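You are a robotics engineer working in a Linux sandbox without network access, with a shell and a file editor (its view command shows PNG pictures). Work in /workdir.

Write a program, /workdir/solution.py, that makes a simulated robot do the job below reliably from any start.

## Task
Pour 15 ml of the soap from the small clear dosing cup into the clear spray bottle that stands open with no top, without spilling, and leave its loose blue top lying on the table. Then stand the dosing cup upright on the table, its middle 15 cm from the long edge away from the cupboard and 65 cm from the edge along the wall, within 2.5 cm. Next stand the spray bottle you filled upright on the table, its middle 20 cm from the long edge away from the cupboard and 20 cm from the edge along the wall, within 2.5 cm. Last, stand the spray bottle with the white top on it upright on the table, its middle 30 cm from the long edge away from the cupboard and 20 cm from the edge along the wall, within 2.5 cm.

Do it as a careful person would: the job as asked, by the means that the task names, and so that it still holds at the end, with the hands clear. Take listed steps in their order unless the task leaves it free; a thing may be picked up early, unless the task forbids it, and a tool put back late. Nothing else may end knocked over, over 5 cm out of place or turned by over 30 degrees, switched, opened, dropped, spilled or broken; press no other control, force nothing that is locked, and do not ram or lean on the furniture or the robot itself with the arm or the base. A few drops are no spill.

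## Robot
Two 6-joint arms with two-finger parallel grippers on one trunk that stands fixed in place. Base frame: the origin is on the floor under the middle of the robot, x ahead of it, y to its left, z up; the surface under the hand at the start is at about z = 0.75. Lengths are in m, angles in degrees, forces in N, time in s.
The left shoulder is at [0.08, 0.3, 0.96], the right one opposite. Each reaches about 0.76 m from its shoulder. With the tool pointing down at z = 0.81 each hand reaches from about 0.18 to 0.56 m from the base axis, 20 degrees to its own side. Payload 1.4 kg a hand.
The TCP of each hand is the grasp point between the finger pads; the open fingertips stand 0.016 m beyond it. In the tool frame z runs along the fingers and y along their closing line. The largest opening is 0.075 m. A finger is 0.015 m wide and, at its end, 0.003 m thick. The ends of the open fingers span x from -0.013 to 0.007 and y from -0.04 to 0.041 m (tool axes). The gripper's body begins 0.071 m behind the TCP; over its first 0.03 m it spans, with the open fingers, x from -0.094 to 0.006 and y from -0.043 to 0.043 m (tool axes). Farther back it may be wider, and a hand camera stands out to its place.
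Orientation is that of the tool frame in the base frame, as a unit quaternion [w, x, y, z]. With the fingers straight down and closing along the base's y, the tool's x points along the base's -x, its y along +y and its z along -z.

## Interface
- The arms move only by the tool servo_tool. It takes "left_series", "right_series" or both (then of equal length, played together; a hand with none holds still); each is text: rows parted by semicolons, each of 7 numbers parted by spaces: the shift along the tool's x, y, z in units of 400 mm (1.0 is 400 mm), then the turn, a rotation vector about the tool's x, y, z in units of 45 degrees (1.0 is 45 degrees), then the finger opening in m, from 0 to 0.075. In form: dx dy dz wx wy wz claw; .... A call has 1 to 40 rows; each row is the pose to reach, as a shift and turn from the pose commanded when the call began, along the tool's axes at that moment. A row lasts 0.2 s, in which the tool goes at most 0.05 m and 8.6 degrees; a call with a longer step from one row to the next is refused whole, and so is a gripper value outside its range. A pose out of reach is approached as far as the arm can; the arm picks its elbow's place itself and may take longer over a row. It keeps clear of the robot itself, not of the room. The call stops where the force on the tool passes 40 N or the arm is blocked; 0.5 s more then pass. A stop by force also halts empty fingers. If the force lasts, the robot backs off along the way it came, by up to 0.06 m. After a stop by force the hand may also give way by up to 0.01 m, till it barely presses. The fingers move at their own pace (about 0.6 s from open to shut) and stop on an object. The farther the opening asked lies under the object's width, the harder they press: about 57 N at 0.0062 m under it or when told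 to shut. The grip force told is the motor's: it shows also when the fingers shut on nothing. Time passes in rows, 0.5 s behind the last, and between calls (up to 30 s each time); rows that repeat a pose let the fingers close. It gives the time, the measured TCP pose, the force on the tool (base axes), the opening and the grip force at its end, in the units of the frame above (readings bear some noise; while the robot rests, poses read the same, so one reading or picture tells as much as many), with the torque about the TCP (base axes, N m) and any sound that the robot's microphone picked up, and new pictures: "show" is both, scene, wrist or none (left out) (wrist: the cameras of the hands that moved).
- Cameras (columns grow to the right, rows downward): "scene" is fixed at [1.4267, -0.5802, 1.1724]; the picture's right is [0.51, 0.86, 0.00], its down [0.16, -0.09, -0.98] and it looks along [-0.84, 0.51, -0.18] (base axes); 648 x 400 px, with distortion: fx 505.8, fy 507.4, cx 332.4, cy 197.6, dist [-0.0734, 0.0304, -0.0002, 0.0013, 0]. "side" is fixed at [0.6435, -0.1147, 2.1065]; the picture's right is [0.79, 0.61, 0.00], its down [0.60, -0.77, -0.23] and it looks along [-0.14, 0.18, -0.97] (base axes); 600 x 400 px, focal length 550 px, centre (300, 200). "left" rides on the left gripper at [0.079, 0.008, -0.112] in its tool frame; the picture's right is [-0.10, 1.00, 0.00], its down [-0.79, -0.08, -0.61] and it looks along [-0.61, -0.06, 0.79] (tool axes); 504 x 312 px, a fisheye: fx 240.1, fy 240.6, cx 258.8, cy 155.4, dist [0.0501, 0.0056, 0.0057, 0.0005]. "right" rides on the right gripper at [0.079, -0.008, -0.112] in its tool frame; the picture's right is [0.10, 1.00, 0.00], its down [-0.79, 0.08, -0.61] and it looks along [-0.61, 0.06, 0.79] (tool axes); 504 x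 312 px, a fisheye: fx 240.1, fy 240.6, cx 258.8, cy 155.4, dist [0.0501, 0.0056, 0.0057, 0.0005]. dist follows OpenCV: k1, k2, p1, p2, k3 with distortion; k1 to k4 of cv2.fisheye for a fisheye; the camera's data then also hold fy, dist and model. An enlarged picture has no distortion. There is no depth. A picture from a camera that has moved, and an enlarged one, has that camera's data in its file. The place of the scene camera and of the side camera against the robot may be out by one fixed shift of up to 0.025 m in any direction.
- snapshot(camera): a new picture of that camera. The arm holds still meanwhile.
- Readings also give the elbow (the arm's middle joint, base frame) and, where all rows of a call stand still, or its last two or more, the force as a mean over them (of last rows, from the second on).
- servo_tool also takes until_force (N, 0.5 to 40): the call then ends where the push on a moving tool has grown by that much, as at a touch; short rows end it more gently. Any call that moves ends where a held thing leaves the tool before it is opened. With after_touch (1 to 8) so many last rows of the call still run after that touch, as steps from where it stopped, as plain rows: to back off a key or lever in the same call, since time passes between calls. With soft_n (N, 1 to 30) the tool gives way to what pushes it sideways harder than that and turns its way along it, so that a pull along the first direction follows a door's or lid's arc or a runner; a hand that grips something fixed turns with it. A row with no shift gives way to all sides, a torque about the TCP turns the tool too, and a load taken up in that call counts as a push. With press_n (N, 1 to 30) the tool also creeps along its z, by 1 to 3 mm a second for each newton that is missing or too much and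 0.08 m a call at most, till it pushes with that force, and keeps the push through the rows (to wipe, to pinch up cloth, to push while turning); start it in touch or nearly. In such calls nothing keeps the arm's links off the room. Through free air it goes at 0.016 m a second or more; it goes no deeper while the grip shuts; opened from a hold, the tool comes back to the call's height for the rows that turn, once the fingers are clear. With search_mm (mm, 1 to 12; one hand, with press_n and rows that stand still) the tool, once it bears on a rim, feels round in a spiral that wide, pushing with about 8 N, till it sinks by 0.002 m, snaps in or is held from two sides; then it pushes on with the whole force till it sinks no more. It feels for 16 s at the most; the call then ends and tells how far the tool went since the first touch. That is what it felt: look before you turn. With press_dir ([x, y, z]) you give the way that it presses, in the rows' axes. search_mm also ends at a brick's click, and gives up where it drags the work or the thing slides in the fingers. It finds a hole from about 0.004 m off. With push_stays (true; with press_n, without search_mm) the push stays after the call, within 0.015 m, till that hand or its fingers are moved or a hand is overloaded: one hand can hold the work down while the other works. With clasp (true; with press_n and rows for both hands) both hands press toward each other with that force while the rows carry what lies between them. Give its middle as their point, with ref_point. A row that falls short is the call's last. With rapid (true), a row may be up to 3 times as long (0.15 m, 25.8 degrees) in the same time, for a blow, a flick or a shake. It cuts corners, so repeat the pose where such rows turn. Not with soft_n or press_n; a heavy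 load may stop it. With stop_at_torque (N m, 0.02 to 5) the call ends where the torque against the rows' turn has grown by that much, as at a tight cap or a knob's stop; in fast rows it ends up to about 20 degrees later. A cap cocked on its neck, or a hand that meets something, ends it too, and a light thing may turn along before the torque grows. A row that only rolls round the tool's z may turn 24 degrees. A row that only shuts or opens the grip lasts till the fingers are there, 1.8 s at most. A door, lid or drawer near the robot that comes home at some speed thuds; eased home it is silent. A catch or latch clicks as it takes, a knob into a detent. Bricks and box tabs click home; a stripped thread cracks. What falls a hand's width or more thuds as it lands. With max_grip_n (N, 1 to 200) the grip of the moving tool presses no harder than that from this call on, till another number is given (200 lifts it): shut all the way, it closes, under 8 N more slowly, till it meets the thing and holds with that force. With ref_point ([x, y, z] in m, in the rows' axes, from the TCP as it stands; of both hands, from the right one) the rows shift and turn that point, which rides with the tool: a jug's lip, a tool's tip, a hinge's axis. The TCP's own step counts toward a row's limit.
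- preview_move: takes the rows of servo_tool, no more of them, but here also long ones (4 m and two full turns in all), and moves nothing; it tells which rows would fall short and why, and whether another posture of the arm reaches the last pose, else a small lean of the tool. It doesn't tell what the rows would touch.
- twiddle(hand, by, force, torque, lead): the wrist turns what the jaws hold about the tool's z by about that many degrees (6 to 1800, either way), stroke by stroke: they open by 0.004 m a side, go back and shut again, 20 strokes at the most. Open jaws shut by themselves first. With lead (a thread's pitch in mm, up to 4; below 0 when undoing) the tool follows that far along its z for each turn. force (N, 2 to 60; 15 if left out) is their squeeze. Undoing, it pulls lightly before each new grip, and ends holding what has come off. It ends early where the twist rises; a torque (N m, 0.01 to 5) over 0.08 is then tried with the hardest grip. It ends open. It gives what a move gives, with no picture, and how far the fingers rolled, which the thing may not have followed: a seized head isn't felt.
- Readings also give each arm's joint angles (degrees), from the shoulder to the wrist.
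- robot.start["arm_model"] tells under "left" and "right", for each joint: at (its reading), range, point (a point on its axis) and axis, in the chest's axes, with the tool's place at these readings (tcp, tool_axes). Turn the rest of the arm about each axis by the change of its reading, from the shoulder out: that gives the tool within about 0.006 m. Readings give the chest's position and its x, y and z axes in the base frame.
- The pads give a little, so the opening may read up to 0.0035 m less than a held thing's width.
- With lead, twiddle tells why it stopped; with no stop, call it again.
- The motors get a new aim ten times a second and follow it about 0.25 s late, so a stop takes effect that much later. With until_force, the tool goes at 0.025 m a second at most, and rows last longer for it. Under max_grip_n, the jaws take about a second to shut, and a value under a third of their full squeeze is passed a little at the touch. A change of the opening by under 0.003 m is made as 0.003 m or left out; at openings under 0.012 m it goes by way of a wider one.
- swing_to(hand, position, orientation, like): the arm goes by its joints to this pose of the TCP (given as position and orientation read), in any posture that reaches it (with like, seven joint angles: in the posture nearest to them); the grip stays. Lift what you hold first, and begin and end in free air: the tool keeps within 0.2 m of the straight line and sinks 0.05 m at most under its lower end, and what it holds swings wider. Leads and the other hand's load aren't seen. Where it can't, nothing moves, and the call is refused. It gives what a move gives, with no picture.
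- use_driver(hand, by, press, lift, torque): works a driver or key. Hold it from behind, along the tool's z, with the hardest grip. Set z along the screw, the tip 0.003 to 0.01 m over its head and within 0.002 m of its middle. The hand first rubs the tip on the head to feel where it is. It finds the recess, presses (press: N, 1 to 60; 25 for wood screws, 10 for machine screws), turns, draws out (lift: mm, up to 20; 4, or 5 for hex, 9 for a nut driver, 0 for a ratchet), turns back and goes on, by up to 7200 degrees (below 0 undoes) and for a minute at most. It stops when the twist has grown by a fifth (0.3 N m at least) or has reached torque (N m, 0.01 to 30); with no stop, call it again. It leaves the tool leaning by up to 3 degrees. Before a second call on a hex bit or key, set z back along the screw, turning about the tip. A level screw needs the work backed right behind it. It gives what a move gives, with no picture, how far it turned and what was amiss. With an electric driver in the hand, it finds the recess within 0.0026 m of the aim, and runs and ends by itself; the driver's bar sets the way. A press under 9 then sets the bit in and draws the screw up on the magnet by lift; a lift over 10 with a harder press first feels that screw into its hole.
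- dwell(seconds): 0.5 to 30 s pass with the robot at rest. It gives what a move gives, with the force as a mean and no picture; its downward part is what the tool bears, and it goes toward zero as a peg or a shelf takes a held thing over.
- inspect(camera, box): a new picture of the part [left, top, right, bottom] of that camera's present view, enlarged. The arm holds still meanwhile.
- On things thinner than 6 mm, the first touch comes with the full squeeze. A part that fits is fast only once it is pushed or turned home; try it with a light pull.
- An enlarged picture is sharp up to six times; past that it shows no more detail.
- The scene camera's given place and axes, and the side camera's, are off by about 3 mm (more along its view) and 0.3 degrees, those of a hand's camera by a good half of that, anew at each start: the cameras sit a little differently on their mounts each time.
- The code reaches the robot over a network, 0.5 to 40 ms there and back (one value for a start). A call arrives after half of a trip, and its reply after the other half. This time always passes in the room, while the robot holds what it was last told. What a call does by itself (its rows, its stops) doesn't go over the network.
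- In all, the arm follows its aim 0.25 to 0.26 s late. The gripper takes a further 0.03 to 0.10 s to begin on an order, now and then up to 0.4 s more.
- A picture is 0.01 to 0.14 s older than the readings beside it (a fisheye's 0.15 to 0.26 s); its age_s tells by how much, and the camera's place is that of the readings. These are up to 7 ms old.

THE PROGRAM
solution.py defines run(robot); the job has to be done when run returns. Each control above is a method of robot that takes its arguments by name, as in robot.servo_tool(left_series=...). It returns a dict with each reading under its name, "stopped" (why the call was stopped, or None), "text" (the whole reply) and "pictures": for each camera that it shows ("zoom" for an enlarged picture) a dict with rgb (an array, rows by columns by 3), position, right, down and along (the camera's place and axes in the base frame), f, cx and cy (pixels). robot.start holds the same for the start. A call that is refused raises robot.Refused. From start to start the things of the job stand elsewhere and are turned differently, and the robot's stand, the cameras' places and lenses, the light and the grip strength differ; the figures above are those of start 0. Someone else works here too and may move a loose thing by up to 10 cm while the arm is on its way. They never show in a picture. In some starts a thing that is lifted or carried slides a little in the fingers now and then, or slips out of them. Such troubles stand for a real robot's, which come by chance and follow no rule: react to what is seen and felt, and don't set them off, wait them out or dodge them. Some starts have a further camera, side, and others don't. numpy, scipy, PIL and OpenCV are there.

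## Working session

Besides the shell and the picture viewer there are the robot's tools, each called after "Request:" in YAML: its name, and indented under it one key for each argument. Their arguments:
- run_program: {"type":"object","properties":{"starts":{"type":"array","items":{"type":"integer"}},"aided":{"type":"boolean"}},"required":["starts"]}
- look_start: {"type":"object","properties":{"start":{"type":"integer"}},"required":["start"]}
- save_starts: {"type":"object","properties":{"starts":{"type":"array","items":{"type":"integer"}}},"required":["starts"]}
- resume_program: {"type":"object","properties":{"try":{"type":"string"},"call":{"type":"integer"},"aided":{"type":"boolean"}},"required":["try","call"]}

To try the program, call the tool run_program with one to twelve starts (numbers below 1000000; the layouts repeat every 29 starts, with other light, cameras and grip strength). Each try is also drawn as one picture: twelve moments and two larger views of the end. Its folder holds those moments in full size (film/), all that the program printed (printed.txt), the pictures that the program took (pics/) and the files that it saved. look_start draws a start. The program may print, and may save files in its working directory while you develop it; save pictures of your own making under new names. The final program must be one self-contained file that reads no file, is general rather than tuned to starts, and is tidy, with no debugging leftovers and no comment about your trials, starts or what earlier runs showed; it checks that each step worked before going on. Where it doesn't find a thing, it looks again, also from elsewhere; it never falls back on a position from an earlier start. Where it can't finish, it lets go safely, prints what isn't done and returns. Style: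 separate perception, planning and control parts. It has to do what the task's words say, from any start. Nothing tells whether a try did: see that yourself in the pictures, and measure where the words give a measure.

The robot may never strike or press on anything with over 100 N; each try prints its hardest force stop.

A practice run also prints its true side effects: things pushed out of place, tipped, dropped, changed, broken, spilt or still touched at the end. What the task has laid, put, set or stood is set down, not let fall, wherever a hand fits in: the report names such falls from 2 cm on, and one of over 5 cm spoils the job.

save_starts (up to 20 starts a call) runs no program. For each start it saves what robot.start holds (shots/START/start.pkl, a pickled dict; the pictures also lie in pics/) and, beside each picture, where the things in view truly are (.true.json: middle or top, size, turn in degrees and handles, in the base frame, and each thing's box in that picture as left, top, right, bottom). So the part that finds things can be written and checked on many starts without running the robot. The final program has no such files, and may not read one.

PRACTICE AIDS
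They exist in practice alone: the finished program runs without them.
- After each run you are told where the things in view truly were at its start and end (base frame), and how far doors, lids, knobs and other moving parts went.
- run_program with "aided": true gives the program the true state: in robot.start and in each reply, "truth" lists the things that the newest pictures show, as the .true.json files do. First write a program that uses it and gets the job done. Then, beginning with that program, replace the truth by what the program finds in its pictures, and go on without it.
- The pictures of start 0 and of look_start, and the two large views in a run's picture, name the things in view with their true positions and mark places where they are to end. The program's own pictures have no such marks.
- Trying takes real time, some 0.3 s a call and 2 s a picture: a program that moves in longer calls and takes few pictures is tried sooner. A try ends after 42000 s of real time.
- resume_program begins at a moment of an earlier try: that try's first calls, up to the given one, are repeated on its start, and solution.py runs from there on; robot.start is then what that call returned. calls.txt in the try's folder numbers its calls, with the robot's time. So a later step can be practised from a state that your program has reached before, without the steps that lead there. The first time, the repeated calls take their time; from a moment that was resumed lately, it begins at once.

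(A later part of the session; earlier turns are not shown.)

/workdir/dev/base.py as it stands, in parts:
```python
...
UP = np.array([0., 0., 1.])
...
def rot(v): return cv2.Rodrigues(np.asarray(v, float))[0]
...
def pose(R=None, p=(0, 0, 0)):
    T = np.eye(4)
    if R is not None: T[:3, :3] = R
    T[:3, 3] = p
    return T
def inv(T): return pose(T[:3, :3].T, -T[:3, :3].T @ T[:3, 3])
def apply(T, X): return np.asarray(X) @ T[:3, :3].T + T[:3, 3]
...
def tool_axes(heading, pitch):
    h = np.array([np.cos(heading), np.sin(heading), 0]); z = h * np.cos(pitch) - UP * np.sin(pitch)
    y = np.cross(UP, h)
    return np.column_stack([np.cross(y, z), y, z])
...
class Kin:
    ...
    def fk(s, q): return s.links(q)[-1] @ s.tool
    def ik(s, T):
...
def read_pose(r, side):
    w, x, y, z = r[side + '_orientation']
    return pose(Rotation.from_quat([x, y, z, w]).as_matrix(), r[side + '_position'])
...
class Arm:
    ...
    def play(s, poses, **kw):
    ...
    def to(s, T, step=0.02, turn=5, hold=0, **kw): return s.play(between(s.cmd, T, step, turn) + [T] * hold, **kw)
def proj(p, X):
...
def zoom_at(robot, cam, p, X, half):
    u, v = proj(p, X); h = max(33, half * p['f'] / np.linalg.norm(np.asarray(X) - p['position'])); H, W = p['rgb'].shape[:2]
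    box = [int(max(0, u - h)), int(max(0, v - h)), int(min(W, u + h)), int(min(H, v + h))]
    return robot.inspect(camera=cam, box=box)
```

```bash
cd /workdir && sed 's/ikerr \[[^]]*\]//; s/ F \[.*//' runs/004_start1/printed.txt | grep -v '^left_' | head -85; python3 - <<'E'
import pickle,cv2,numpy as np,glob
o,log=pickle.load(open('runs/004_start1/e1.pkl','rb'))
ims=[z['rgb'][:398,100:550,::-1] for T,q,z in o]
ims=[cv2.resize(i,(450,398)) for i in ims]
m=np.vstack([np.hstack(ims[0::2][:4]),np.hstack(ims[1::2][:4])])
cv2.imwrite('dev/a.png',(255*(m/255.)**0.6).astype(np.uint8))
E
```

```text
start t 0.0 dp [0. 0. 0.] dq [ 0.01 -0.02  0.01 -0.    0.   -0.1 ] 
still t 0.8 dp [ 0.  -0.2  0. ] dq [-0.09 -0.02  0.01 -0.    0.   -0.1 ] 
still t 1.5 dp [ 0.  -0.2  0. ] dq [-0.09 -0.02  0.01 -0.    0.   -0.1 ] 
moved t 4.4 dp [ 1.1 -3.2 -0.4] dq [-0.53  0.11 -0.32  0.41 -0.07  0.24] 
time: 4.4
right_position: [0.5011, -0.1332, 0.9296]
right_orientation: [0.41, -0.191, 0.887, 0.091]
right_force: [2.8, 1.1, 1.4]
right_ft_torque: [-0.05, 0.09, -0.05]
right_gripper_width: 0.0749
right_finger_force: 0.0
right_joint angles: [19.6, 14.1, 0.0, 112.3, 3.9, 86.2, -2.9]
right_elbow: [0.1399, -0.272, 1.2158]
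right joints allow a turn about the tool's z of: [120.0, -110.0]
chest position: [0.0001, -0.0002, 0.9601]
chest axes: [[1.0, 0.0, 0.0], [0.0, 1.0, 0.0], [0.0, 0.0, 1.0]]
still t 5.5 dp [ 1.1 -3.3 -0.3] dq [-0.53  0.11 -0.32  0.51 -0.07  0.24] 
still t 6.6 dp [ 1.1 -3.3 -0.3] dq [-0.53  0.11 -0.32  0.51 -0.07  0.24] 
j0   3.0 t 7.6 dp [ 1.51 -2.19 -0.2 ] dq [-0.33  0.11 -0.22  0.11 -0.07 -0.06] 
j0   2.7 t 8.3 dp [ 0.91 -0.73  0.  ] dq [-0.13  0.11 -0.22  0.11 -0.17 -0.06] 
j0   2.4 t 9.0 dp [0.31 0.53 0.2 ] dq [-0.03  0.11 -0.22  0.11 -0.17 -0.06] 
j0   2.1 t 9.7 dp [0.03 1.4  0.2 ] dq [ 0.07  0.11 -0.22  0.21 -0.07  0.04] 
j0   1.8 t 10.4 dp [0.46 0.27 0.3 ] dq [-0.03  0.11 -0.22  0.11 -0.17 -0.06] 
j0   1.5 t 11.2 dp [-0.09  1.74  0.  ] dq [ 0.17  0.11 -0.22  0.11 -0.07 -0.06] 
j0   1.0 t 11.9 dp [-0.06  1.25  0.1 ] dq [ 0.07  0.11 -0.22  0.11 -0.17 -0.06] 
j0   0.0 t 12.6 dp [ 0.1  0.4 -0.1] dq [-0.03  0.11 -0.22  0.11 -0.17 -0.06] 
j0  -3.0 t 13.5 dp [ 0.09  0.76 -0.4 ] dq [-0.03  0.11 -0.22  0.11 -0.07 -0.06] 
j0  -2.7 t 14.2 dp [ 0.47 -0.29 -0.2 ] dq [-0.13  0.11 -0.22  0.11 -0.07 -0.06] 
j0  -2.4 t 15.0 dp [ 0.76 -1.23 -0.3 ] dq [-0.23  0.11 -0.22  0.11  0.03 -0.06] 
j0  -2.1 t 15.7 dp [ 1.26 -1.87 -0.2 ] dq [-0.33  0.11 -0.22  0.11 -0.17 -0.16] 
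j0  -1.8 t 16.4 dp [ 0.97 -1.2  -0.3 ] dq [-0.23  0.11 -0.22  0.21 -0.17 -0.16] 
j0  -1.5 t 17.1 dp [ 1.1  -1.63 -0.2 ] dq [-0.23  0.11 -0.22  0.11 -0.07 -0.16] 
j0  -1.0 t 17.9 dp [ 1.  -1.3 -0.3] dq [-0.23  0.11 -0.22  0.11  0.03 -0.16] 
j0   0.0 t 18.6 dp [ 0.9 -1.1 -0.2] dq [-0.23  0.11 -0.22  0.21 -0.07 -0.16] 
j1   3.0 t 19.5 dp [ 1.56 -0.64  4.99] dq [-0.13 -0.49 -0.22  0.21 -0.07 -0.16] 
j1   2.7 t 20.2 dp [ 1.8  -0.54  3.04] dq [-0.13 -0.19 -0.12 -0.19  0.03 -0.16] 
j1   2.4 t 20.9 dp [ 1.66 -0.93  0.68] dq [-0.23  0.11 -0.12 -0.19 -0.07 -0.16] 
j1   2.1 t 21.7 dp [ 1.32 -0.72 -1.47] dq [-0.13  0.31 -0.12 -0.19  0.03 -0.16] 
j1   1.8 t 22.5 dp [ 0.4  -1.9  -4.53] dq [-0.23  0.61 -0.12  0.11  0.03 -0.16] 
j1   1.5 t 23.2 dp [-0.02 -1.37 -5.89] dq [-0.13  0.81 -0.12  0.21 -0.07 -0.16] 
j1   1.0 t 23.9 dp [ 0.16 -1.09 -5.32] dq [-0.13  0.71 -0.12  0.11  0.03 -0.16] 
j1   0.0 t 24.6 dp [ 1.2 -0.9 -4.2] dq [-0.13  0.71 -0.12 -0.19  0.03 -0.06] 
j1  -3.0 t 25.6 dp [ 1.2  -0.63 -3.58] dq [-0.03  0.61 -0.02 -0.19  0.13 -0.06] 
j1  -2.7 t 26.3 dp [ 1.14 -0.41 -1.41] dq [-0.03  0.31 -0.02 -0.29  0.23 -0.06] 
j1  -2.4 t 27.0 dp [ 0.49 -1.   -0.14] dq [-0.13  0.01 -0.02 -0.09  0.13 -0.06] 
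j1  -2.1 t 27.7 dp [ 0.45 -0.67  2.13] dq [-0.13 -0.29  0.08 -0.09  0.13 -0.06] 
j1  -1.8 t 28.4 dp [ 0.62 -0.85  4.5 ] dq [-0.13 -0.59 -0.02 -0.09  0.13 -0.06] 
j1  -1.5 t 29.2 dp [ 0.01 -0.92  5.37] dq [-0.03 -0.79  0.08  0.11  0.13 -0.06] 
j1  -1.0 t 29.9 dp [ 0.27 -0.66  5.11] dq [-0.03 -0.69  0.08  0.01  0.13 -0.06] 
j1   0.0 t 30.6 dp [ 0.3 -0.9  5.1] dq [-0.13 -0.79  0.08 -0.09  0.13 -0.06] 
j2   3.0 t 31.5 dp [ 1.76 -0.26  4.4 ] dq [-0.03 -0.39 -0.12 -0.19  0.13 -0.16] 
j2   2.7 t 32.3 dp [ 0.06 -0.91  1.75] dq [-0.13 -0.29  0.18 -0.09  0.03 -0.16] 
j2   2.4 t 33.0 dp [-1.13 -1.06 -0.01] dq [-0.03 -0.29  0.38 -0.09  0.13 -0.16] 
j2   2.1 t 33.7 dp [-1.21 -1.   -0.38] dq [-0.03 -0.29  0.28  0.11  0.13 -0.16] 
j2   1.8 t 34.4 dp [-0.88 -0.94  0.64] dq [-0.03 -0.29  0.08  0.31  0.13 -0.16] 
j2   1.5 t 35.1 dp [-0.14 -0.67  0.75] dq [-0.03 -0.29  0.18 -0.19  0.13 -0.16] 
j2   1.0 t 36.0 dp [-0.25 -1.36  0.02] dq [-0.13 -0.09  0.08  0.11  0.13 -0.16] 
j2   0.0 t 36.7 dp [-1.4 -1.1 -2.5] dq [-0.03  0.01  0.38 -0.09  0.13 -0.16] 
j2  -3.0 t 37.6 dp [-1.17 -1.07 -2.29] dq [-0.03  0.01  0.38 -0.09  0.23 -0.06] 
j2  -2.7 t 38.3 dp [ 0.24 -0.59 -0.49] dq [-0.03  0.01  0.08 -0.09  0.23 -0.06] 
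j2  -2.4 t 39.0 dp [ 0.97 -0.71  0.91] dq [-0.03  0.01 -0.22  0.11  0.23 -0.06] 
j2  -2.1 t 39.8 dp [ 1.1  -0.32  1.1 ] dq [-0.03  0.01 -0.12  0.01  0.23 -0.06] 
j2  -1.8 t 40.5 dp [ 1.44 -0.33  1.68] dq [-0.03  0.01 -0.22 -0.09  0.23 -0.06] 
j2  -1.5 t 41.2 dp [ 1.39 -0.53  1.35] dq [-0.23  0.01 -0.12 -0.19 -0.17 -0.16] 
j2  -1.0 t 41.9 dp [1.97 0.2  2.79] dq [-0.03  0.01 -0.32 -0.09  0.03 -0.16] 
j2   0.0 t 42.6 dp [1.7 0.5 2. ] dq [-0.03  0.01 -0.32 -0.09  0.03 -0.06] 
j3   3.0 t 43.4 dp [3.05 0.77 3.17] dq [-0.03  0.01 -0.22 -0.49  0.03 -0.16] 
j3   2.7 t 44.3 dp [1.99 0.21 2.31] dq [-0.03 -0.09 -0.22 -0.29  0.03 -0.06] 
j3   2.4 t 45.0 dp [ 0.93 -0.24  1.44] dq [-0.03  0.01 -0.22  0.01  0.03 -0.06] 
j3   2.1 t 45.7 dp [-0.02 -0.29  0.56] dq [-0.03  0.01 -0.22  0.31  0.03 -0.06] 
j3   1.8 t 46.5 dp [-0.18 -0.44  0.68] dq [-0.03  0.01 -0.22  0.31  0.03 -0.16] 
j3   1.5 t 47.2 dp [ 0.98 -0.18  0.8 ] dq [-0.13  0.01 -0.12 -0.09 -0.07 -0.06] 
j3   1.0 t 47.9 dp [-0.69 -0.36 -0.42] dq [-0.03  0.01 -0.12  0.41  0.03 -0.06] 
j3   0.0 t 48.6 dp [-1.5 -1.  -0.8] dq [-0.03  0.01 -0.12  0.61  0.03 -0.06] 
j3  -3.0 t 49.3 dp [-2.45 -1.12 -2.08] dq [-0.03  0.01 -0.12  1.01  0.03 -0.06] 
j3  -2.7 t 50.1 dp [-1.17 -0.79 -0.82] dq [-0.03  0.01 -0.12  0.61  0.03 -0.06] 
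j3  -2.4 t 50.8 dp [-0.08 -0.37  0.03] dq [-0.03  0.01 -0.12  0.21  0.03 -0.06] 
j3  -2.1 t 51.5 dp [ 0.92 -0.34  0.98] dq [-0.03  0.01 -0.02 -0.09  0.03 -0.06] 
j3  -1.8 t 52.2 dp [ 1.72 -0.01  1.73] dq [-0.03  0.01 -0.12 -0.39  0.03 -0.06] 
j3  -1.5 t 53.0 dp [ 2.32 -0.28  2.27] dq [-0.13  0.01 -0.02 -0.59  0.13 -0.16] 
j3  -1.0 t 53.7 dp [1.84 0.08 1.76] dq [-0.03  0.01 -0.02 -0.49  0.13 -0.06] 
j3   0.0 t 54.4 dp [2.6 0.6 2.5] dq [-0.03  0.01 -0.02 -0.69  0.13 -0.06] 
j4   3.0 t 55.1 dp [1.55 0.01 1.74] dq [-0.23  0.01 -0.02 -0.39 -0.47 -0.06] 
j4   2.7 t 55.8 dp [1.45 0.8  1.54] dq [-0.03  0.01 -0.02 -0.39 -0.07 -0.06] 
j4   2.4 t 56.5 dp [ 1.76 -0.02  1.53] dq [-0.03  0.01 -0.02 -0.39  0.13  0.04] 
```

View /workdir/dev/a.png

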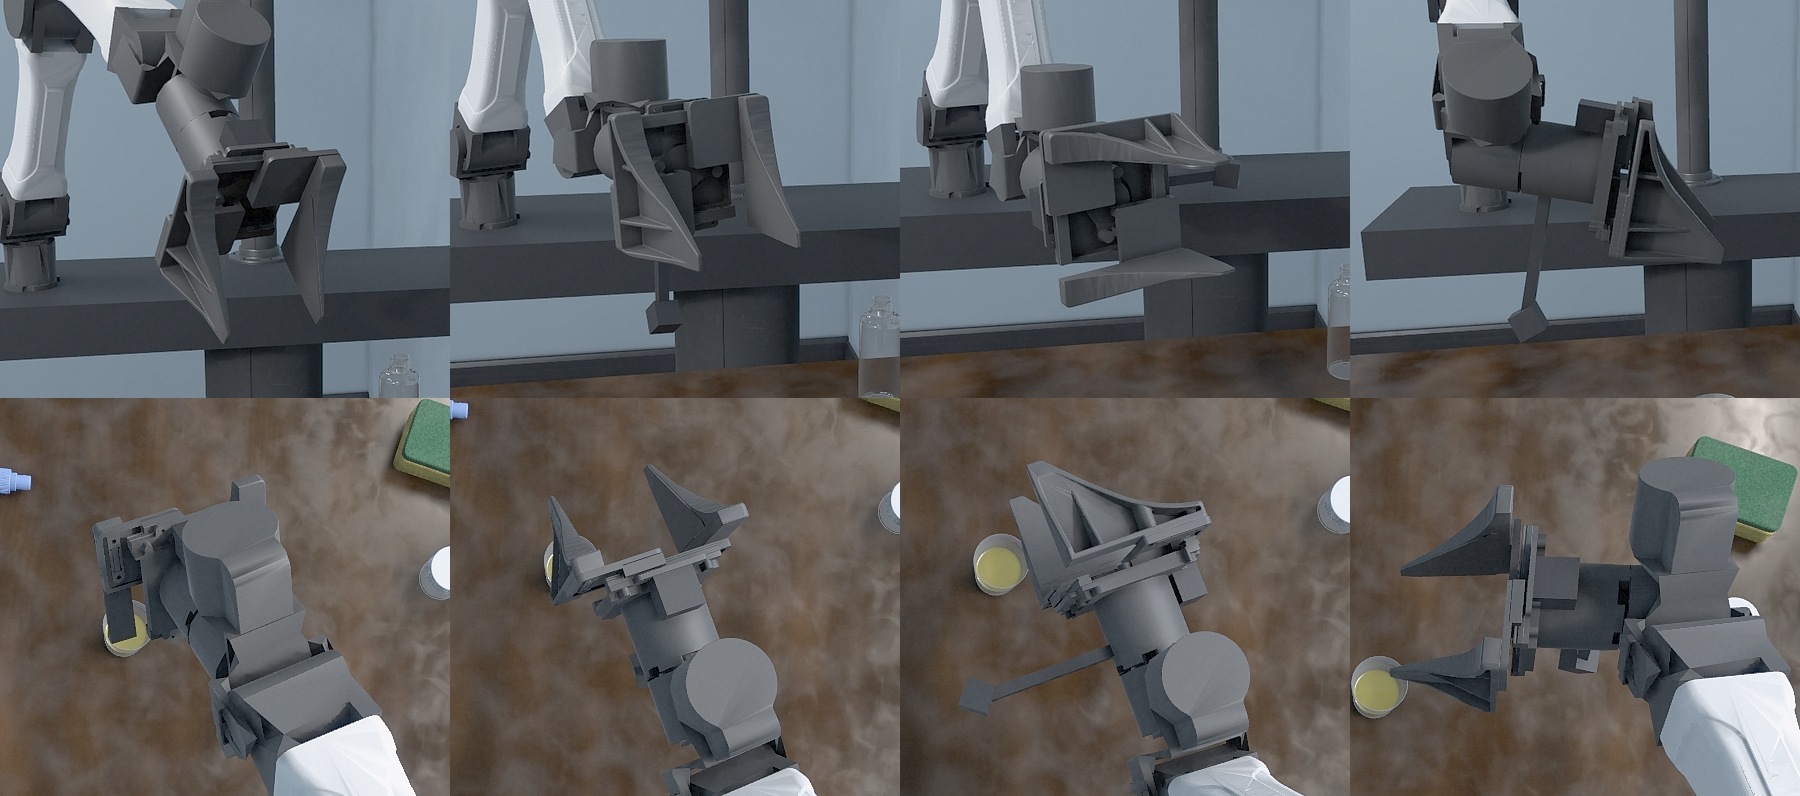

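```bash
cd /workdir && python3 - <<'E'
import sys; sys.path.insert(0,'dev')
from base import *
o,log=pickle.load(open('runs/004_start1/e1.pkl','rb'))
ims=[]
for idx,plane in [(6,'xz'),(7,'yz')]:
    T,q,z=o[idx]
    im=cv2.resize((255*(z['rgb'][:,:,::-1]/255.)**0.6).astype(np.uint8),None,fx=2,fy=2)
    def P(a,b): 
        X=[a,-0.04,b] if plane=='xz' else [-0.0,a,b]
        return tuple(int(v) for v in 2*proj(z,apply(T,X)))
    for a in np.arange(-0.14,0.101,0.02):
        cv2.line(im,P(a,-0.28),P(a,0.02),(0,255,255) if abs(a)<1e-6 else (0,160,0),1); cv2.putText(im,'%d'%round(a*100),P(a,0.03),0,0.4,(0,255,255))
    for b in np.arange(-0.28,0.021,0.02):
        cv2.line(im,P(-0.14,b),P(0.1,b),(0,255,255) if abs(b)<1e-6 else (0,160,0),1); cv2.putText(im,'%d'%round(b*100),P(0.11,b),0,0.4,(0,255,255))
    ims.append(im[:796,100:1100])
cv2.imwrite('dev/a.png',np.hstack(ims))
E
```

```text
(no output)
```

View /workdir/dev/a.png

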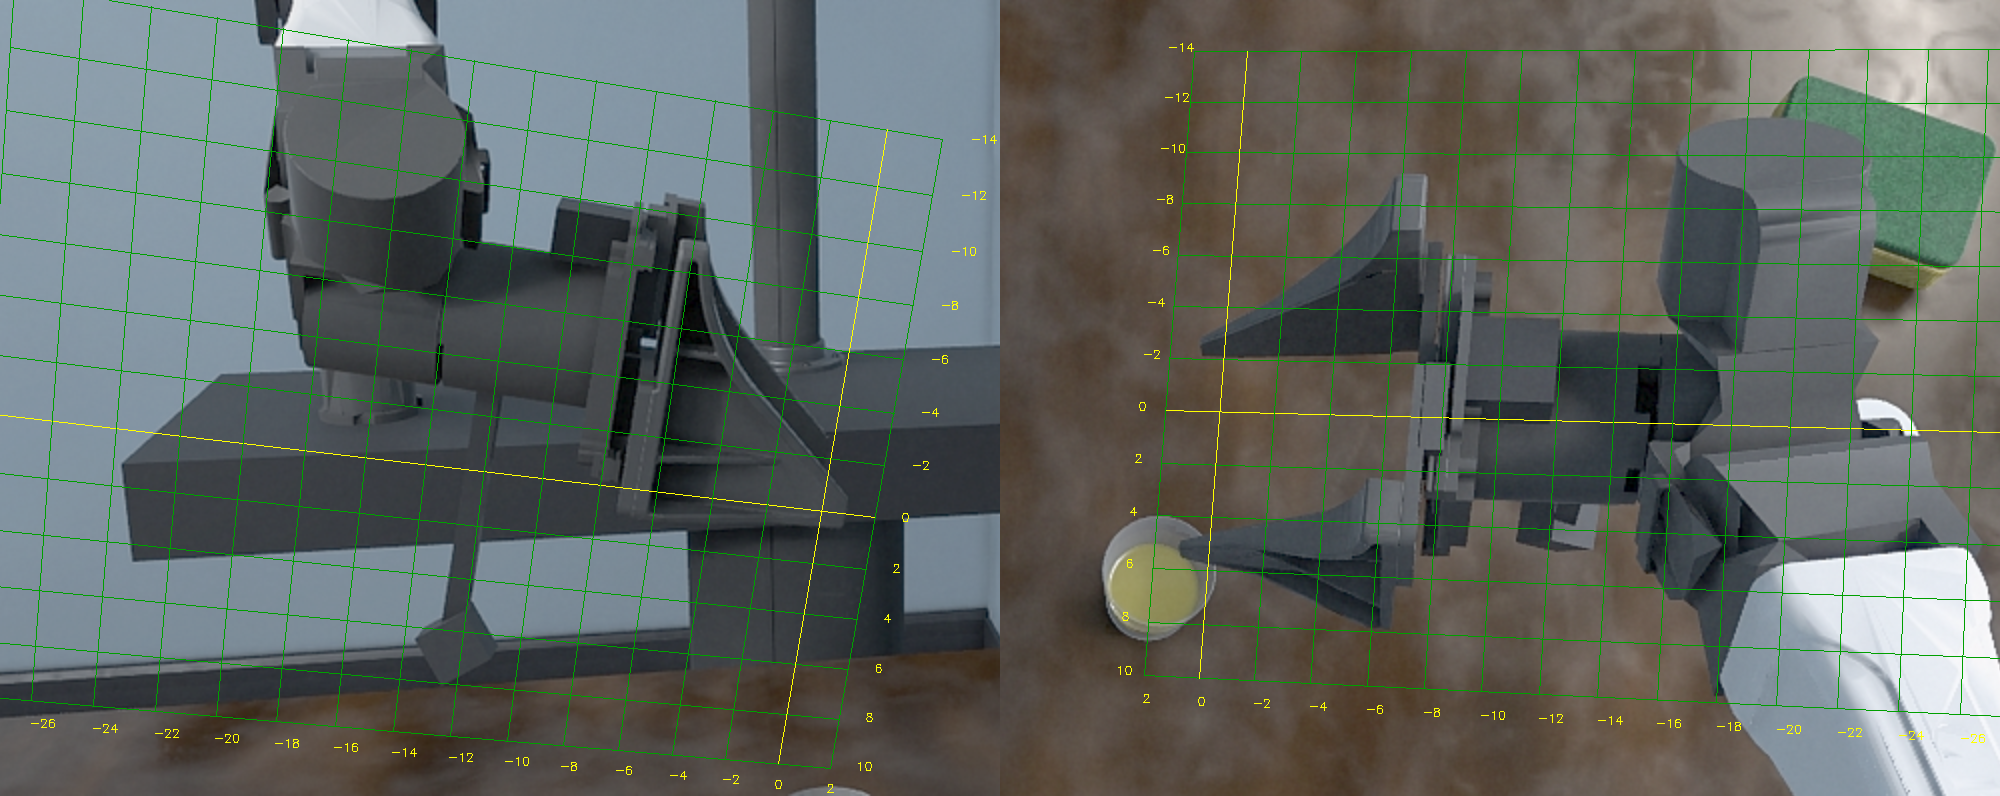

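```bash
cd /workdir && cat > dev/e2.py <<'E'
def run(robot):
    np.set_printoptions(precision=1,suppress=True,linewidth=200)
    a=Arm(robot,'right'); l=Arm(robot,'left'); P=dict(robot.start['pictures'])
    T={t['name']:t for t in robot.start['truth']}
    cup=np.array(T['dosing cup']['centre']); bot=np.array(T['tall spray bottle']['centre']); slim=np.array(T['slim spray bottle']['centre'])
    out=[]
    mounts={s:inv(read_pose(robot.start,s))@pose(np.column_stack([P[s][k] for k in('right','down','along')]),P[s]['position']) for s in ('left','right')}
    def look(tag,cam,X,half):
        p=dict(P[cam])
        if cam in mounts:
            C=(a if cam=='right' else l).T@mounts[cam]; p.update(right=C[:3,0],down=C[:3,1],along=C[:3,2],position=C[:3,3])
        r=zoom_at(robot,cam,p,X,half)
        tr={t['name']:t for t in r['truth']}
        out.append(dict(tag=tag,cam=cam,pic=r['pictures']['zoom'],truth=tr,T=a.T,TL=l.T)); return tr
    def settle(arm,G,n=3):
        for i in range(n):
            q=arm.kin.ik(arm.cmd)+arm.kin.ik(G)-arm.kin.ik(arm.T); arm.to(arm.kin.fk(q))
    def rep(tag,cam='scene'):
        tr=look(tag,cam,a.T[:3,3]-[0,0,0.03],0.1); c=tr['dosing cup']
        print(tag,'t',a.r['time'],'cup in hand',apply(inv(a.T),c['centre'])*1e3,{k:v for k,v in c.items() if k not in('name','size')},'w',a.r['right_gripper_width'],a.r['right_finger_force'],{k:v for k,v in tr.get('tall spray bottle',{}).items() if k not in('name','size','foot_top_z')})
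        return np.array(c['centre'])
    h=np.arctan2(slim[1]-0.3,slim[0]-0.06); R=tool_axes(h,np.radians(50))
    l.to(pose(R,slim+[-0.07*np.cos(h),-0.07*np.sin(h),0.06])); look('slim','left',slim+[0,0,.015],0.08)
    h=np.radians(-55); R=tool_axes(h,np.radians(50))
    l.to(pose(R,bot+[-0.07*np.cos(h),-0.07*np.sin(h),0.06])); look('bot','left',bot,0.08)
    l.to(pose(R,bot+[-0.15*np.cos(h),-0.15*np.sin(h),0.08])); look('bot','left',bot,0.08)
    h=np.arctan2(cup[1]+0.3,cup[0]-0.06); R=tool_axes(h,np.radians(40)); hv=np.array([np.cos(h),np.sin(h),0])
    G=pose(R,cup+[0,0,0.008])
    a.to(pose(R,cup-0.06*hv+[0,0,0.06])); look('pre','right',cup,0.06)
    a.to(G); settle(a,G); look('at','right',cup,0.06)
    a.w=0.0; a.play([a.cmd]*8,max_grip_n=10); print(a.r['text']); rep('shut'); look('shut','right',cup,0.06)
    a.to(pose(R,cup+[0,0,0.1])); c=rep('lift'); look('lift','right',c,0.06)
    H=inv(a.T)@pose(rot(UP*h),c)
    ph=np.arctan2(bot[1]+0.3,bot[0]-0.06)+np.radians(90); pv=np.array([np.cos(ph),np.sin(ph),0])
    lip=np.array([0.0245,0,0.024])
    def cup_at(tilt,up):
        Rc=rot(UP*ph)@rot([0,np.radians(tilt),0]); return pose(Rc,np.array([bot[0],bot[1],0.8555+up])-0.002*pv-Rc@lip)
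    a.to(cup_at(0,0.07)@inv(H)); rep('over')
    off=np.zeros(3)
    for tilt,up in [(25,0.04),(45,0.02),(50,0.012),(53,0.01),(56,0.008),(59,0.008),(62,0.007),(65,0.007),(68,0.006),(71,0.006),(74,0.006),(40,0.02)]:
        C=cup_at(tilt,up)
        for k in range(2 if tilt in(45,50) else 1):
            G=pose(None,off)@C@inv(H); 
            a.to(a.kin.fk(a.kin.ik(a.cmd)+a.kin.ik(G)-a.kin.ik(a.T)),turn=2); settle(a,G,2); c=rep('tilt%d'%tilt); print('   err',(c-C[:3,3])*1e3,np.degrees(a.q))
            off+=C[:3,3]-c-(G[:3,3]-a.T[:3,3])
        m=bot+[0,0,0.053]
        look('tilt%d'%tilt,'right',m,0.06); look('tilt%d'%tilt,'left',m-[0,0,0.025],0.1)
        robot.dwell(seconds=3); rep('wait%d'%tilt)
    pickle.dump(out,open('e2.pkl','wb'))
E
cat dev/base.py dev/e2.py > solution.py
```

```text
(no output)
```

Request:
run_program:
  starts: [16]
  aided: true

```text
start 16: the program ran to its end; ended at 107 s after 125 calls; force stops 0; side effects: dosing cup tipped; dosing cup is still touched; picture: runs/005_start16/film.png
truly, at the start (base frame, m): dosing cup middle [0.661, -0.155, 0.774], turned 55.0 degrees; tall spray bottle middle [0.448, -0.041, 0.803], turned 139.0 degrees; table top top [0.8, -0.175, 0.75], turned 0.0 degrees; slim spray bottle middle [0.6, 0.12, 0.795], turned 0.0 degrees; white spray button middle [0.6, 0.12, 0.859], slid to -0.0 (shut 0.0, open 0.005); spray hood middle [0.6, 0.12, 0.856], turned 0.0 degrees; spray top middle [0.6, 0.12, 0.803], turned 0.0 degrees; jar lid middle [0.69, -0.35, 0.779], turned 0.0 degrees; travel jar middle [0.69, -0.35, 0.766], turned 0.0 degrees; bottle cap middle [0.7, -0.48, 0.831], turned -85.0 degrees; medium travel bottle middle [0.7, -0.48, 0.793], turned -85.0 degrees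; spray top middle [0.75, 0.132, 0.762], turned 0.0 degrees; blue spray button middle [0.75, 0.069, 0.762], slid to -0.0 (shut 0.0, open 0.005); bottle cap middle [0.79, -0.485, 0.831], turned -95.0 degrees; sponge middle [0.82, -0.35, 0.766]; medium travel bottle middle [0.79, -0.485, 0.793], turned -95.0 degrees
truly, at the end (base frame, m): dosing cup middle [0.467, -0.066, 0.87], turned 174.0 degrees; tall spray bottle middle [0.448, -0.041, 0.803], turned 139.0 degrees; table top top [0.8, -0.175, 0.75], turned 0.0 degrees; slim spray bottle middle [0.6, 0.12, 0.795], turned 0.0 degrees; white spray button middle [0.6, 0.12, 0.859], slid to -0.0 (shut 0.0, open 0.005); spray hood middle [0.6, 0.12, 0.856], turned 0.0 degrees; spray top middle [0.6, 0.12, 0.803], turned 0.0 degrees; blue spray button middle [0.75, 0.069, 0.762], slid to -0.0 (shut 0.0, open 0.005); spray top middle [0.75, 0.132, 0.762], turned 0.0 degrees; jar lid middle [0.69, -0.35, 0.779], turned 0.0 degrees; travel jar middle [0.69, -0.35, 0.766], turned 0.0 degrees
truly, parts that move: white spray button slides from 0 (shut) to 5 (open) mm: -0 at the start, -0 to -0 on the way, -0 at the end; blue spray button slides from 0 (shut) to 5 (open) mm: -0 at the start, -0 to -0 on the way, -0 at the end
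, 0.873], 'yaw': -173.0, 'tilt': 65, 'foot_top_z': [0.831, 0.914]} w 0.0453 8.0 {'centre': [0.448, -0.041, 0.803], 'yaw': 139.0, 'tilt': 0}
tilt65 t 76.6 cup in hand [0.2 0.1 9.5] {'centre': [0.467, -0.07, 0.871], 'yaw': -170.0, 'tilt': 69, 'foot_top_z': [0.83, 0.912]} w 0.0453 8.0 {'centre': [0.448, -0.041, 0.803], 'yaw': 139.0, 'tilt': 0}
   err [ 0.1 -0.6 -3.6] [ 40.8  50.2  60.   72.  106.5 -82.5]
wait65 t 76.6 cup in hand [0.2 0.1 9.5] {'centre': [0.467, -0.07, 0.871], 'yaw': -170.0, 'tilt': 69, 'foot_top_z': [0.83, 0.912]} w 0.0453 8.0 {'centre': [0.448, -0.041, 0.803], 'yaw': 139.0, 'tilt': 0}
tilt68 t 82.6 cup in hand [1.1 0.6 9.1] {'centre': [0.466, -0.07, 0.877], 'yaw': -168.0, 'tilt': 71, 'foot_top_z': [0.836, 0.917]} w 0.0453 8.3 {'centre': [0.448, -0.041, 0.803], 'yaw': 139.0, 'tilt': 0}
   err [-0.6 -1.2  1.8] [ 41.9  50.2  59.9  72.5 109.4 -81.3]
wait68 t 82.6 cup in hand [ 0.8  0.6 10. ] {'centre': [0.466, -0.07, 0.876], 'yaw': -168.0, 'tilt': 71, 'foot_top_z': [0.836, 0.917]} w 0.0453 8.3 {'centre': [0.448, -0.041, 0.803], 'yaw': 139.0, 'tilt': 0}
tilt71 t 88.6 cup in hand [0.2 1.4 9.8] {'centre': [0.465, -0.07, 0.873], 'yaw': -164.0, 'tilt': 75, 'foot_top_z': [0.833, 0.913]} w 0.0453 8.0 {'centre': [0.448, -0.041, 0.803], 'yaw': 139.0, 'tilt': 0}
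   err [-1.1 -1.8 -3.9] [ 43.   52.   58.8  73.4 112.7 -80.1]
wait71 t 88.6 cup in hand [ 0.8  0.6 10. ] {'centre': [0.466, -0.07, 0.873], 'yaw': -164.0, 'tilt': 75, 'foot_top_z': [0.833, 0.913]} w 0.0453 8.0 {'centre': [0.448, -0.041, 0.803], 'yaw': 139.0, 'tilt': 0}
tilt74 t 94.5 cup in hand [0.7 1.1 9.1] {'centre': [0.466, -0.068, 0.881], 'yaw': -162.0, 'tilt': 77, 'foot_top_z': [0.842, 0.92]} w 0.0451 8.2 {'centre': [0.448, -0.041, 0.803], 'yaw': 139.0, 'tilt': 0}
   err [ 0.3 -0.5  2.6] [ 43.8  52.4  57.5  74.6 114.9 -79.1]
wait74 t 94.5 cup in hand [0.7 1.1 9.1] {'centre': [0.466, -0.068, 0.881], 'yaw': -162.0, 'tilt': 77, 'foot_top_z': [0.842, 0.92]} w 0.0451 8.2 {'centre': [0.448, -0.041, 0.803], 'yaw': 139.0, 'tilt': 0}
tilt40 t 103.5 cup in hand [ 0.7 -0.7 11.6] {'centre': [0.467, -0.066, 0.87], 'yaw': 174.0, 'tilt': 43, 'foot_top_z': [0.828, 0.911]} w 0.0453 8.6 {'centre': [0.448, -0.041, 0.803], 'yaw': 139.0, 'tilt': 0}
   err [-1.1  5.1 -2.9] [ 31.8  48.3  57.6  74.7  80.7 -92.2]
wait40 t 103.5 cup in hand [ 0.7 -0.7 11.6] {'centre': [0.467, -0.066, 0.87], 'yaw': 174.0, 'tilt': 43, 'foot_top_z': [0.828, 0.911]} w 0.0453 8.6 {'centre': [0.448, -0.041, 0.803], 'yaw': 139.0, 'tilt': 0}
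```

```bash
cd /workdir && grep -v '^wait' runs/005_start16/printed.txt | sed "s/{'centre': \[0.448.*//; s/'foot_top_z.*\]}//" | head -36; python3 - <<'E'
import pickle,cv2,numpy as np,glob
o=pickle.load(open('runs/005_start16/e2.pkl','rb'))
def g(tag,cam): 
    im=[x for x in o if x['tag']==tag and x['cam']==cam][-1]['pic']['rgb'][:,:,::-1]
    im=cv2.resize(im,(504,312)); im=(255*(im/255.)**0.7).astype(np.uint8); cv2.putText(im,tag+' '+cam,(5,15),0,0.5,(0,255,255)); return im
rows=[[g('slim','left'),g('bot','left'),g('pre','right'),g('lift','right')],[g('lift','scene'),g('tilt50','scene'),g('tilt50','right'),g('tilt50','left')],[g('wait62','scene'),g('tilt68','scene'),g('tilt68','right'),g('tilt68','left')],[g('wait68','scene'),g('tilt74','scene'),g('tilt74','right'),g('tilt74','left')]]
cv2.imwrite('dev/a.png',np.vstack([np.hstack(r) for r in rows]))
E
```

```text
time: 17.5
left_position: [0.3638, 0.0779, 0.8818]
left_orientation: [0.305, 0.432, 0.834, -0.156]
left_force: [3.5, -2.0, -1.0]
left_mean force: [2.88, -2.46, -0.58]
left_ft_torque: [0.02, -0.04, 0.08]
left_gripper_width: 0.075
left_finger_force: 0.0
left_joint angles: [31.9, 5.2, 0.0, 128.8, 8.1, 75.7, -17.9]
left_elbow: [0.0971, 0.2772, 1.2232]
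right_position: [0.6597, -0.1559, 0.7781]
right_orientation: [0.416, -0.111, 0.901, 0.048]
right_force: [1.1, 0.0, 1.0]
right_mean force: [1.11, 0.03, 0.34]
right_ft_torque: [-0.03, 0.08, -0.01]
right_gripper_width: 0.0453
right_finger_force: 8.0
right_joint angles: [13.6, 58.8, 0.0, 75.8, -4.0, 90.0, -0.5]
right_elbow: [0.299, -0.2421, 1.0969]
right joints allow a turn about the tool's z of: [120.0, -120.0]
chest position: [-0.0002, 0.0002, 0.9599]
chest axes: [[1.0, 0.0, 0.0], [0.0, 1.0, 0.0], [0.0, 0.0, 1.0]]
shut t 17.5 cup in hand [2.5 2.8 3.4] {'centre': [0.66, -0.153, 0.774], 'yaw': 56.0, 'tilt': 0,  w 0.0453 8.0 
lift t 19.0 cup in hand [3.2 2.8 4.1] {'centre': [0.66, -0.153, 0.854], 'yaw': 55.0, 'tilt': 1,  w 0.0453 8.4 
over t 24.0 cup in hand [ 9.4  1.5 12.9] {'centre': [0.479, -0.068, 0.892], 'yaw': 156.0, 'tilt': 6,  w 0.0453 8.1 
tilt25 t 28.8 cup in hand [ 4.7  0.  13.4] {'centre': [0.468, -0.067, 0.874], 'yaw': 169.0, 'tilt': 31,  w 0.0453 8.4 
   err [  0.9   2.6 -10.1] [ 26.6  50.9  51.5  80.7  67.  -97.6]
tilt45 t 36.3 cup in hand [ 0.6  0.2 10.8] {'centre': [0.468, -0.071, 0.879], 'yaw': 177.0, 'tilt': 50,  w 0.0453 8.7 
   err [-0.2  0.2  3.1] [ 33.5  46.6  59.1  73.7  86.6 -90.4]
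tilt45 t 38.5 cup in hand [ 0.4 -0.7 11.4] {'centre': [0.47, -0.07, 0.879], 'yaw': 176.0, 'tilt': 50,  w 0.0453 7.4 
   err [1.8 1.2 3.1] [ 33.4  47.2  58.   74.3  86.4 -90.4]
tilt50 t 44.6 cup in hand [ 0.4 -0.4 11.3] {'centre': [0.467, -0.074, 0.863], 'yaw': 179.0, 'tilt': 54,  w 0.0453 8.1 
   err [-1.1 -2.9 -7.8] [ 35.1  47.9  61.3  71.6  91.5 -88.4]
tilt50 t 46.8 cup in hand [ 1.5  0.2 11.3] {'centre': [0.469, -0.072, 0.872], 'yaw': 179.0, 'tilt': 54,  w 0.0453 8.3 
   err [ 0.9 -0.9  1.2] [ 35.3  47.1  60.6  71.9  91.5 -88.7]
tilt53 t 52.7 cup in hand [ 2.  -0.3 10. ] {'centre': [0.468, -0.071, 0.871], 'yaw': -179.0, 'tilt': 57,  w 0.0453 7.8 
```

View /workdir/dev/a.png

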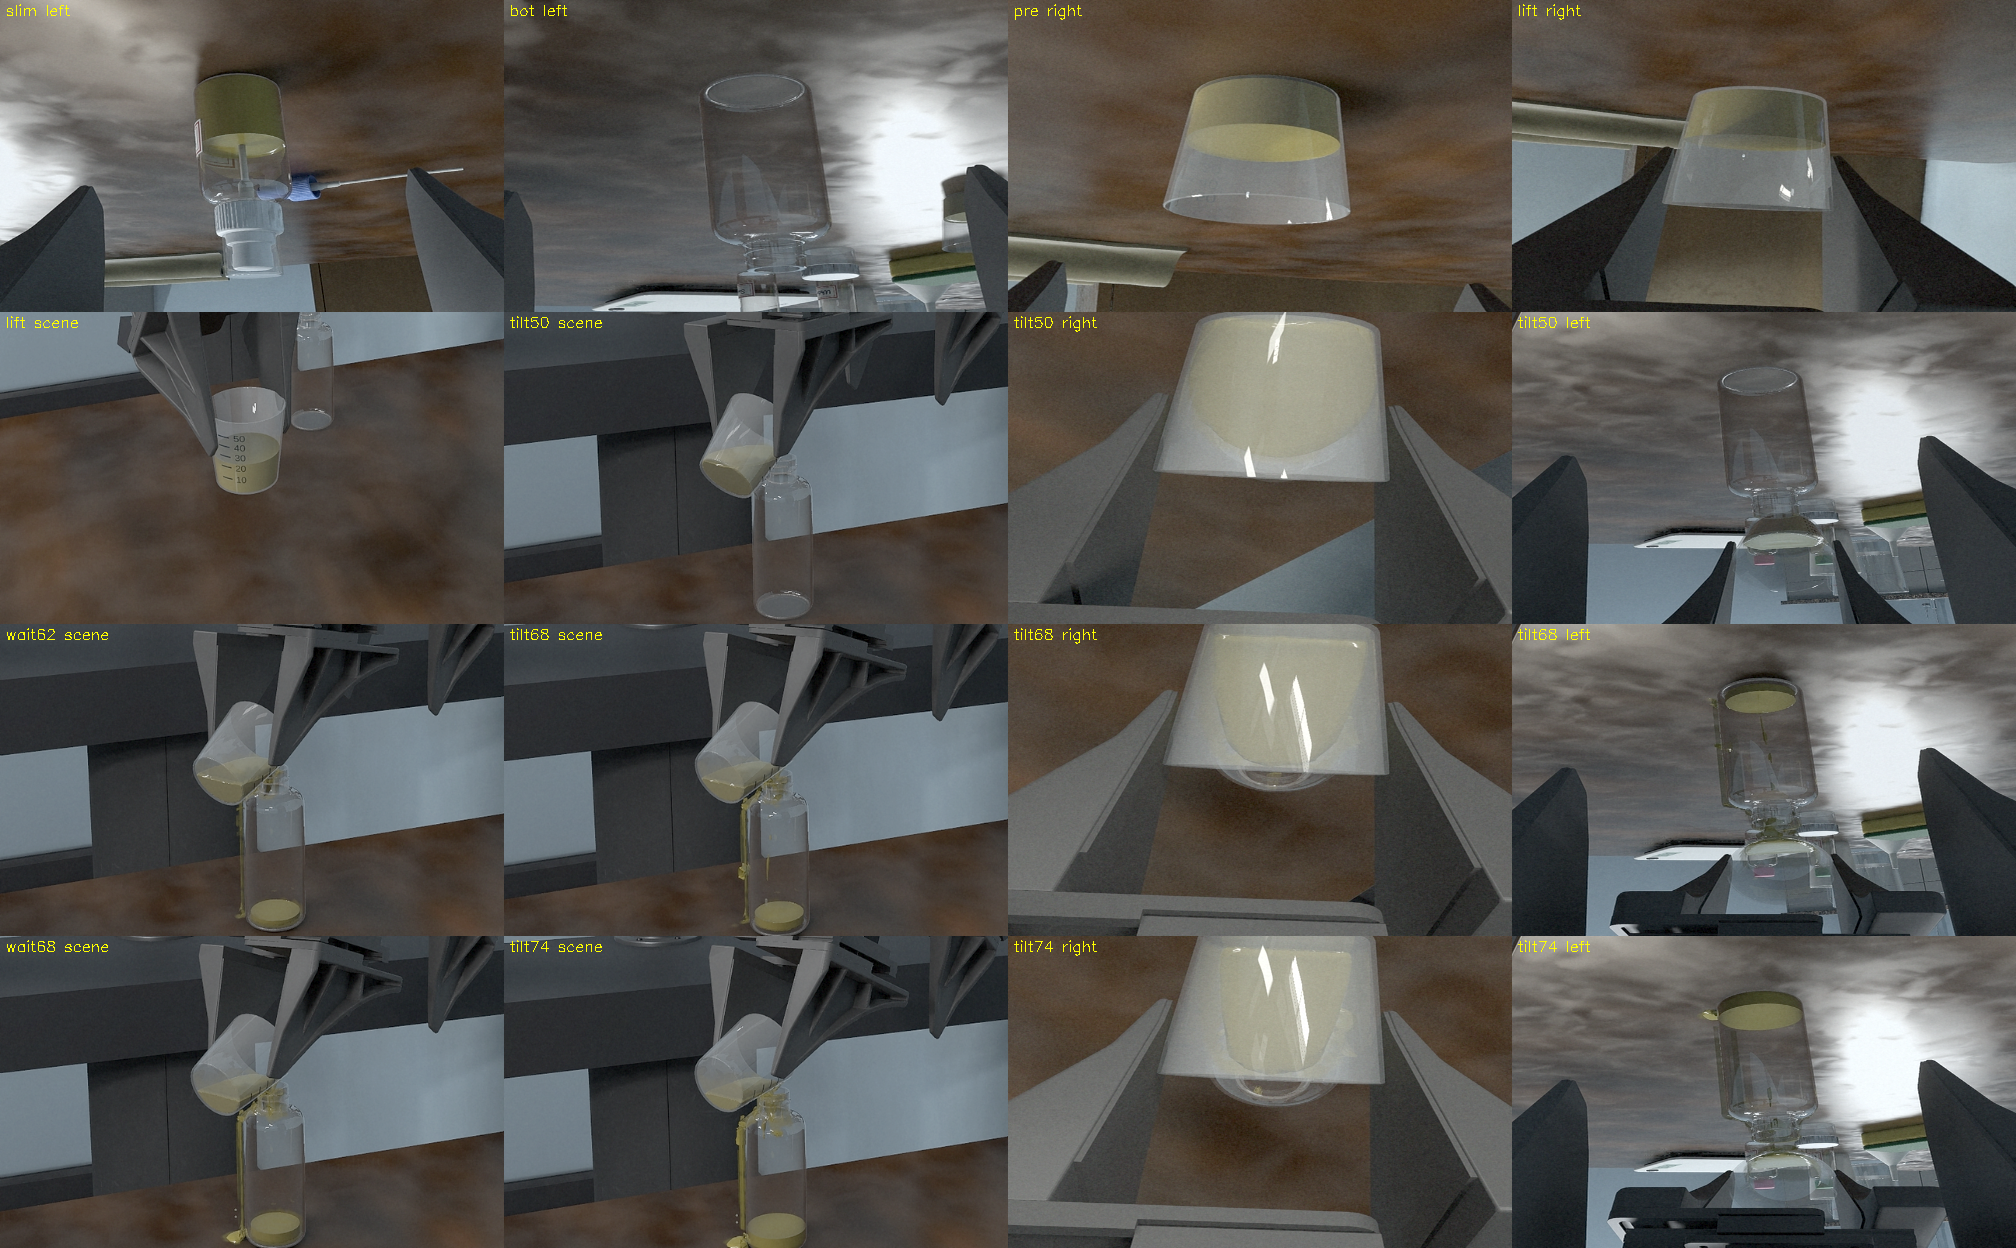

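```bash
cd /workdir && grep -v '^wait' runs/005_start16/printed.txt | sed "s/{'centre': \[0.448.*//; s/'foot_top_z.*\]}//" | sed -n 36,44p; python3 - <<'E'
import sys; sys.path.insert(0,'dev')
from base import *
o=pickle.load(open('runs/005_start16/e2.pkl','rb'))
def g(tag,cam): 
    p=[x for x in o if x['tag']==tag and x['cam']==cam][-1]['pic']; im=p['rgb'][:,:,::-1]
    u,v=proj(p,[0.448,-0.041,0.85]).astype(int)
    im=cv2.resize(im[v-60:v+60,u-70:u+50],(400,400),interpolation=cv2.INTER_CUBIC); im=np.clip(im*1.7,0,255).astype(np.uint8); cv2.putText(im,tag+' '+cam,(5,15),0,0.5,(0,255,255)); return im
rows=[[g(w+str(t),'scene') for t in (53,56,59,62,65)] for w in ('tilt','wait')]
cv2.imwrite('dev/a.png',np.vstack([np.hstack(r) for r in rows]))
E
```

```text
tilt53 t 52.7 cup in hand [ 2.  -0.3 10. ] {'centre': [0.468, -0.071, 0.871], 'yaw': -179.0, 'tilt': 57,  w 0.0453 7.8 
   err [ 0.1 -0.1  0.4] [ 36.6  47.9  60.3  72.1  94.5 -87. ]
tilt56 t 58.9 cup in hand [ 1.6  0.2 10.3] {'centre': [0.467, -0.072, 0.867], 'yaw': -177.0, 'tilt': 60,  w 0.0453 8.6 
   err [-0.8 -1.4 -3.4] [ 37.7  48.4  61.2  71.2  97.6 -86.1]
tilt59 t 64.8 cup in hand [ 1.1 -0.3  9.8] {'centre': [0.468, -0.069, 0.872], 'yaw': -175.0, 'tilt': 62,  w 0.0453 8.3 
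   err [ 0.5  1.3 -0.1] [ 38.8  48.3  61.   71.1 100.3 -85.1]
tilt62 t 70.7 cup in hand [0.5 0.  9.5] {'centre': [0.467, -0.069, 0.873], 'yaw': -173.0, 'tilt': 65,  w 0.0453 8.0 
   err [-0.3  0.9  0.1] [ 39.8  48.8  61.   71.3 103.3 -83.8]
tilt65 t 76.6 cup in hand [0.2 0.1 9.5] {'centre': [0.467, -0.07, 0.871], 'yaw': -170.0, 'tilt': 69,  w 0.0453 8.0 
```

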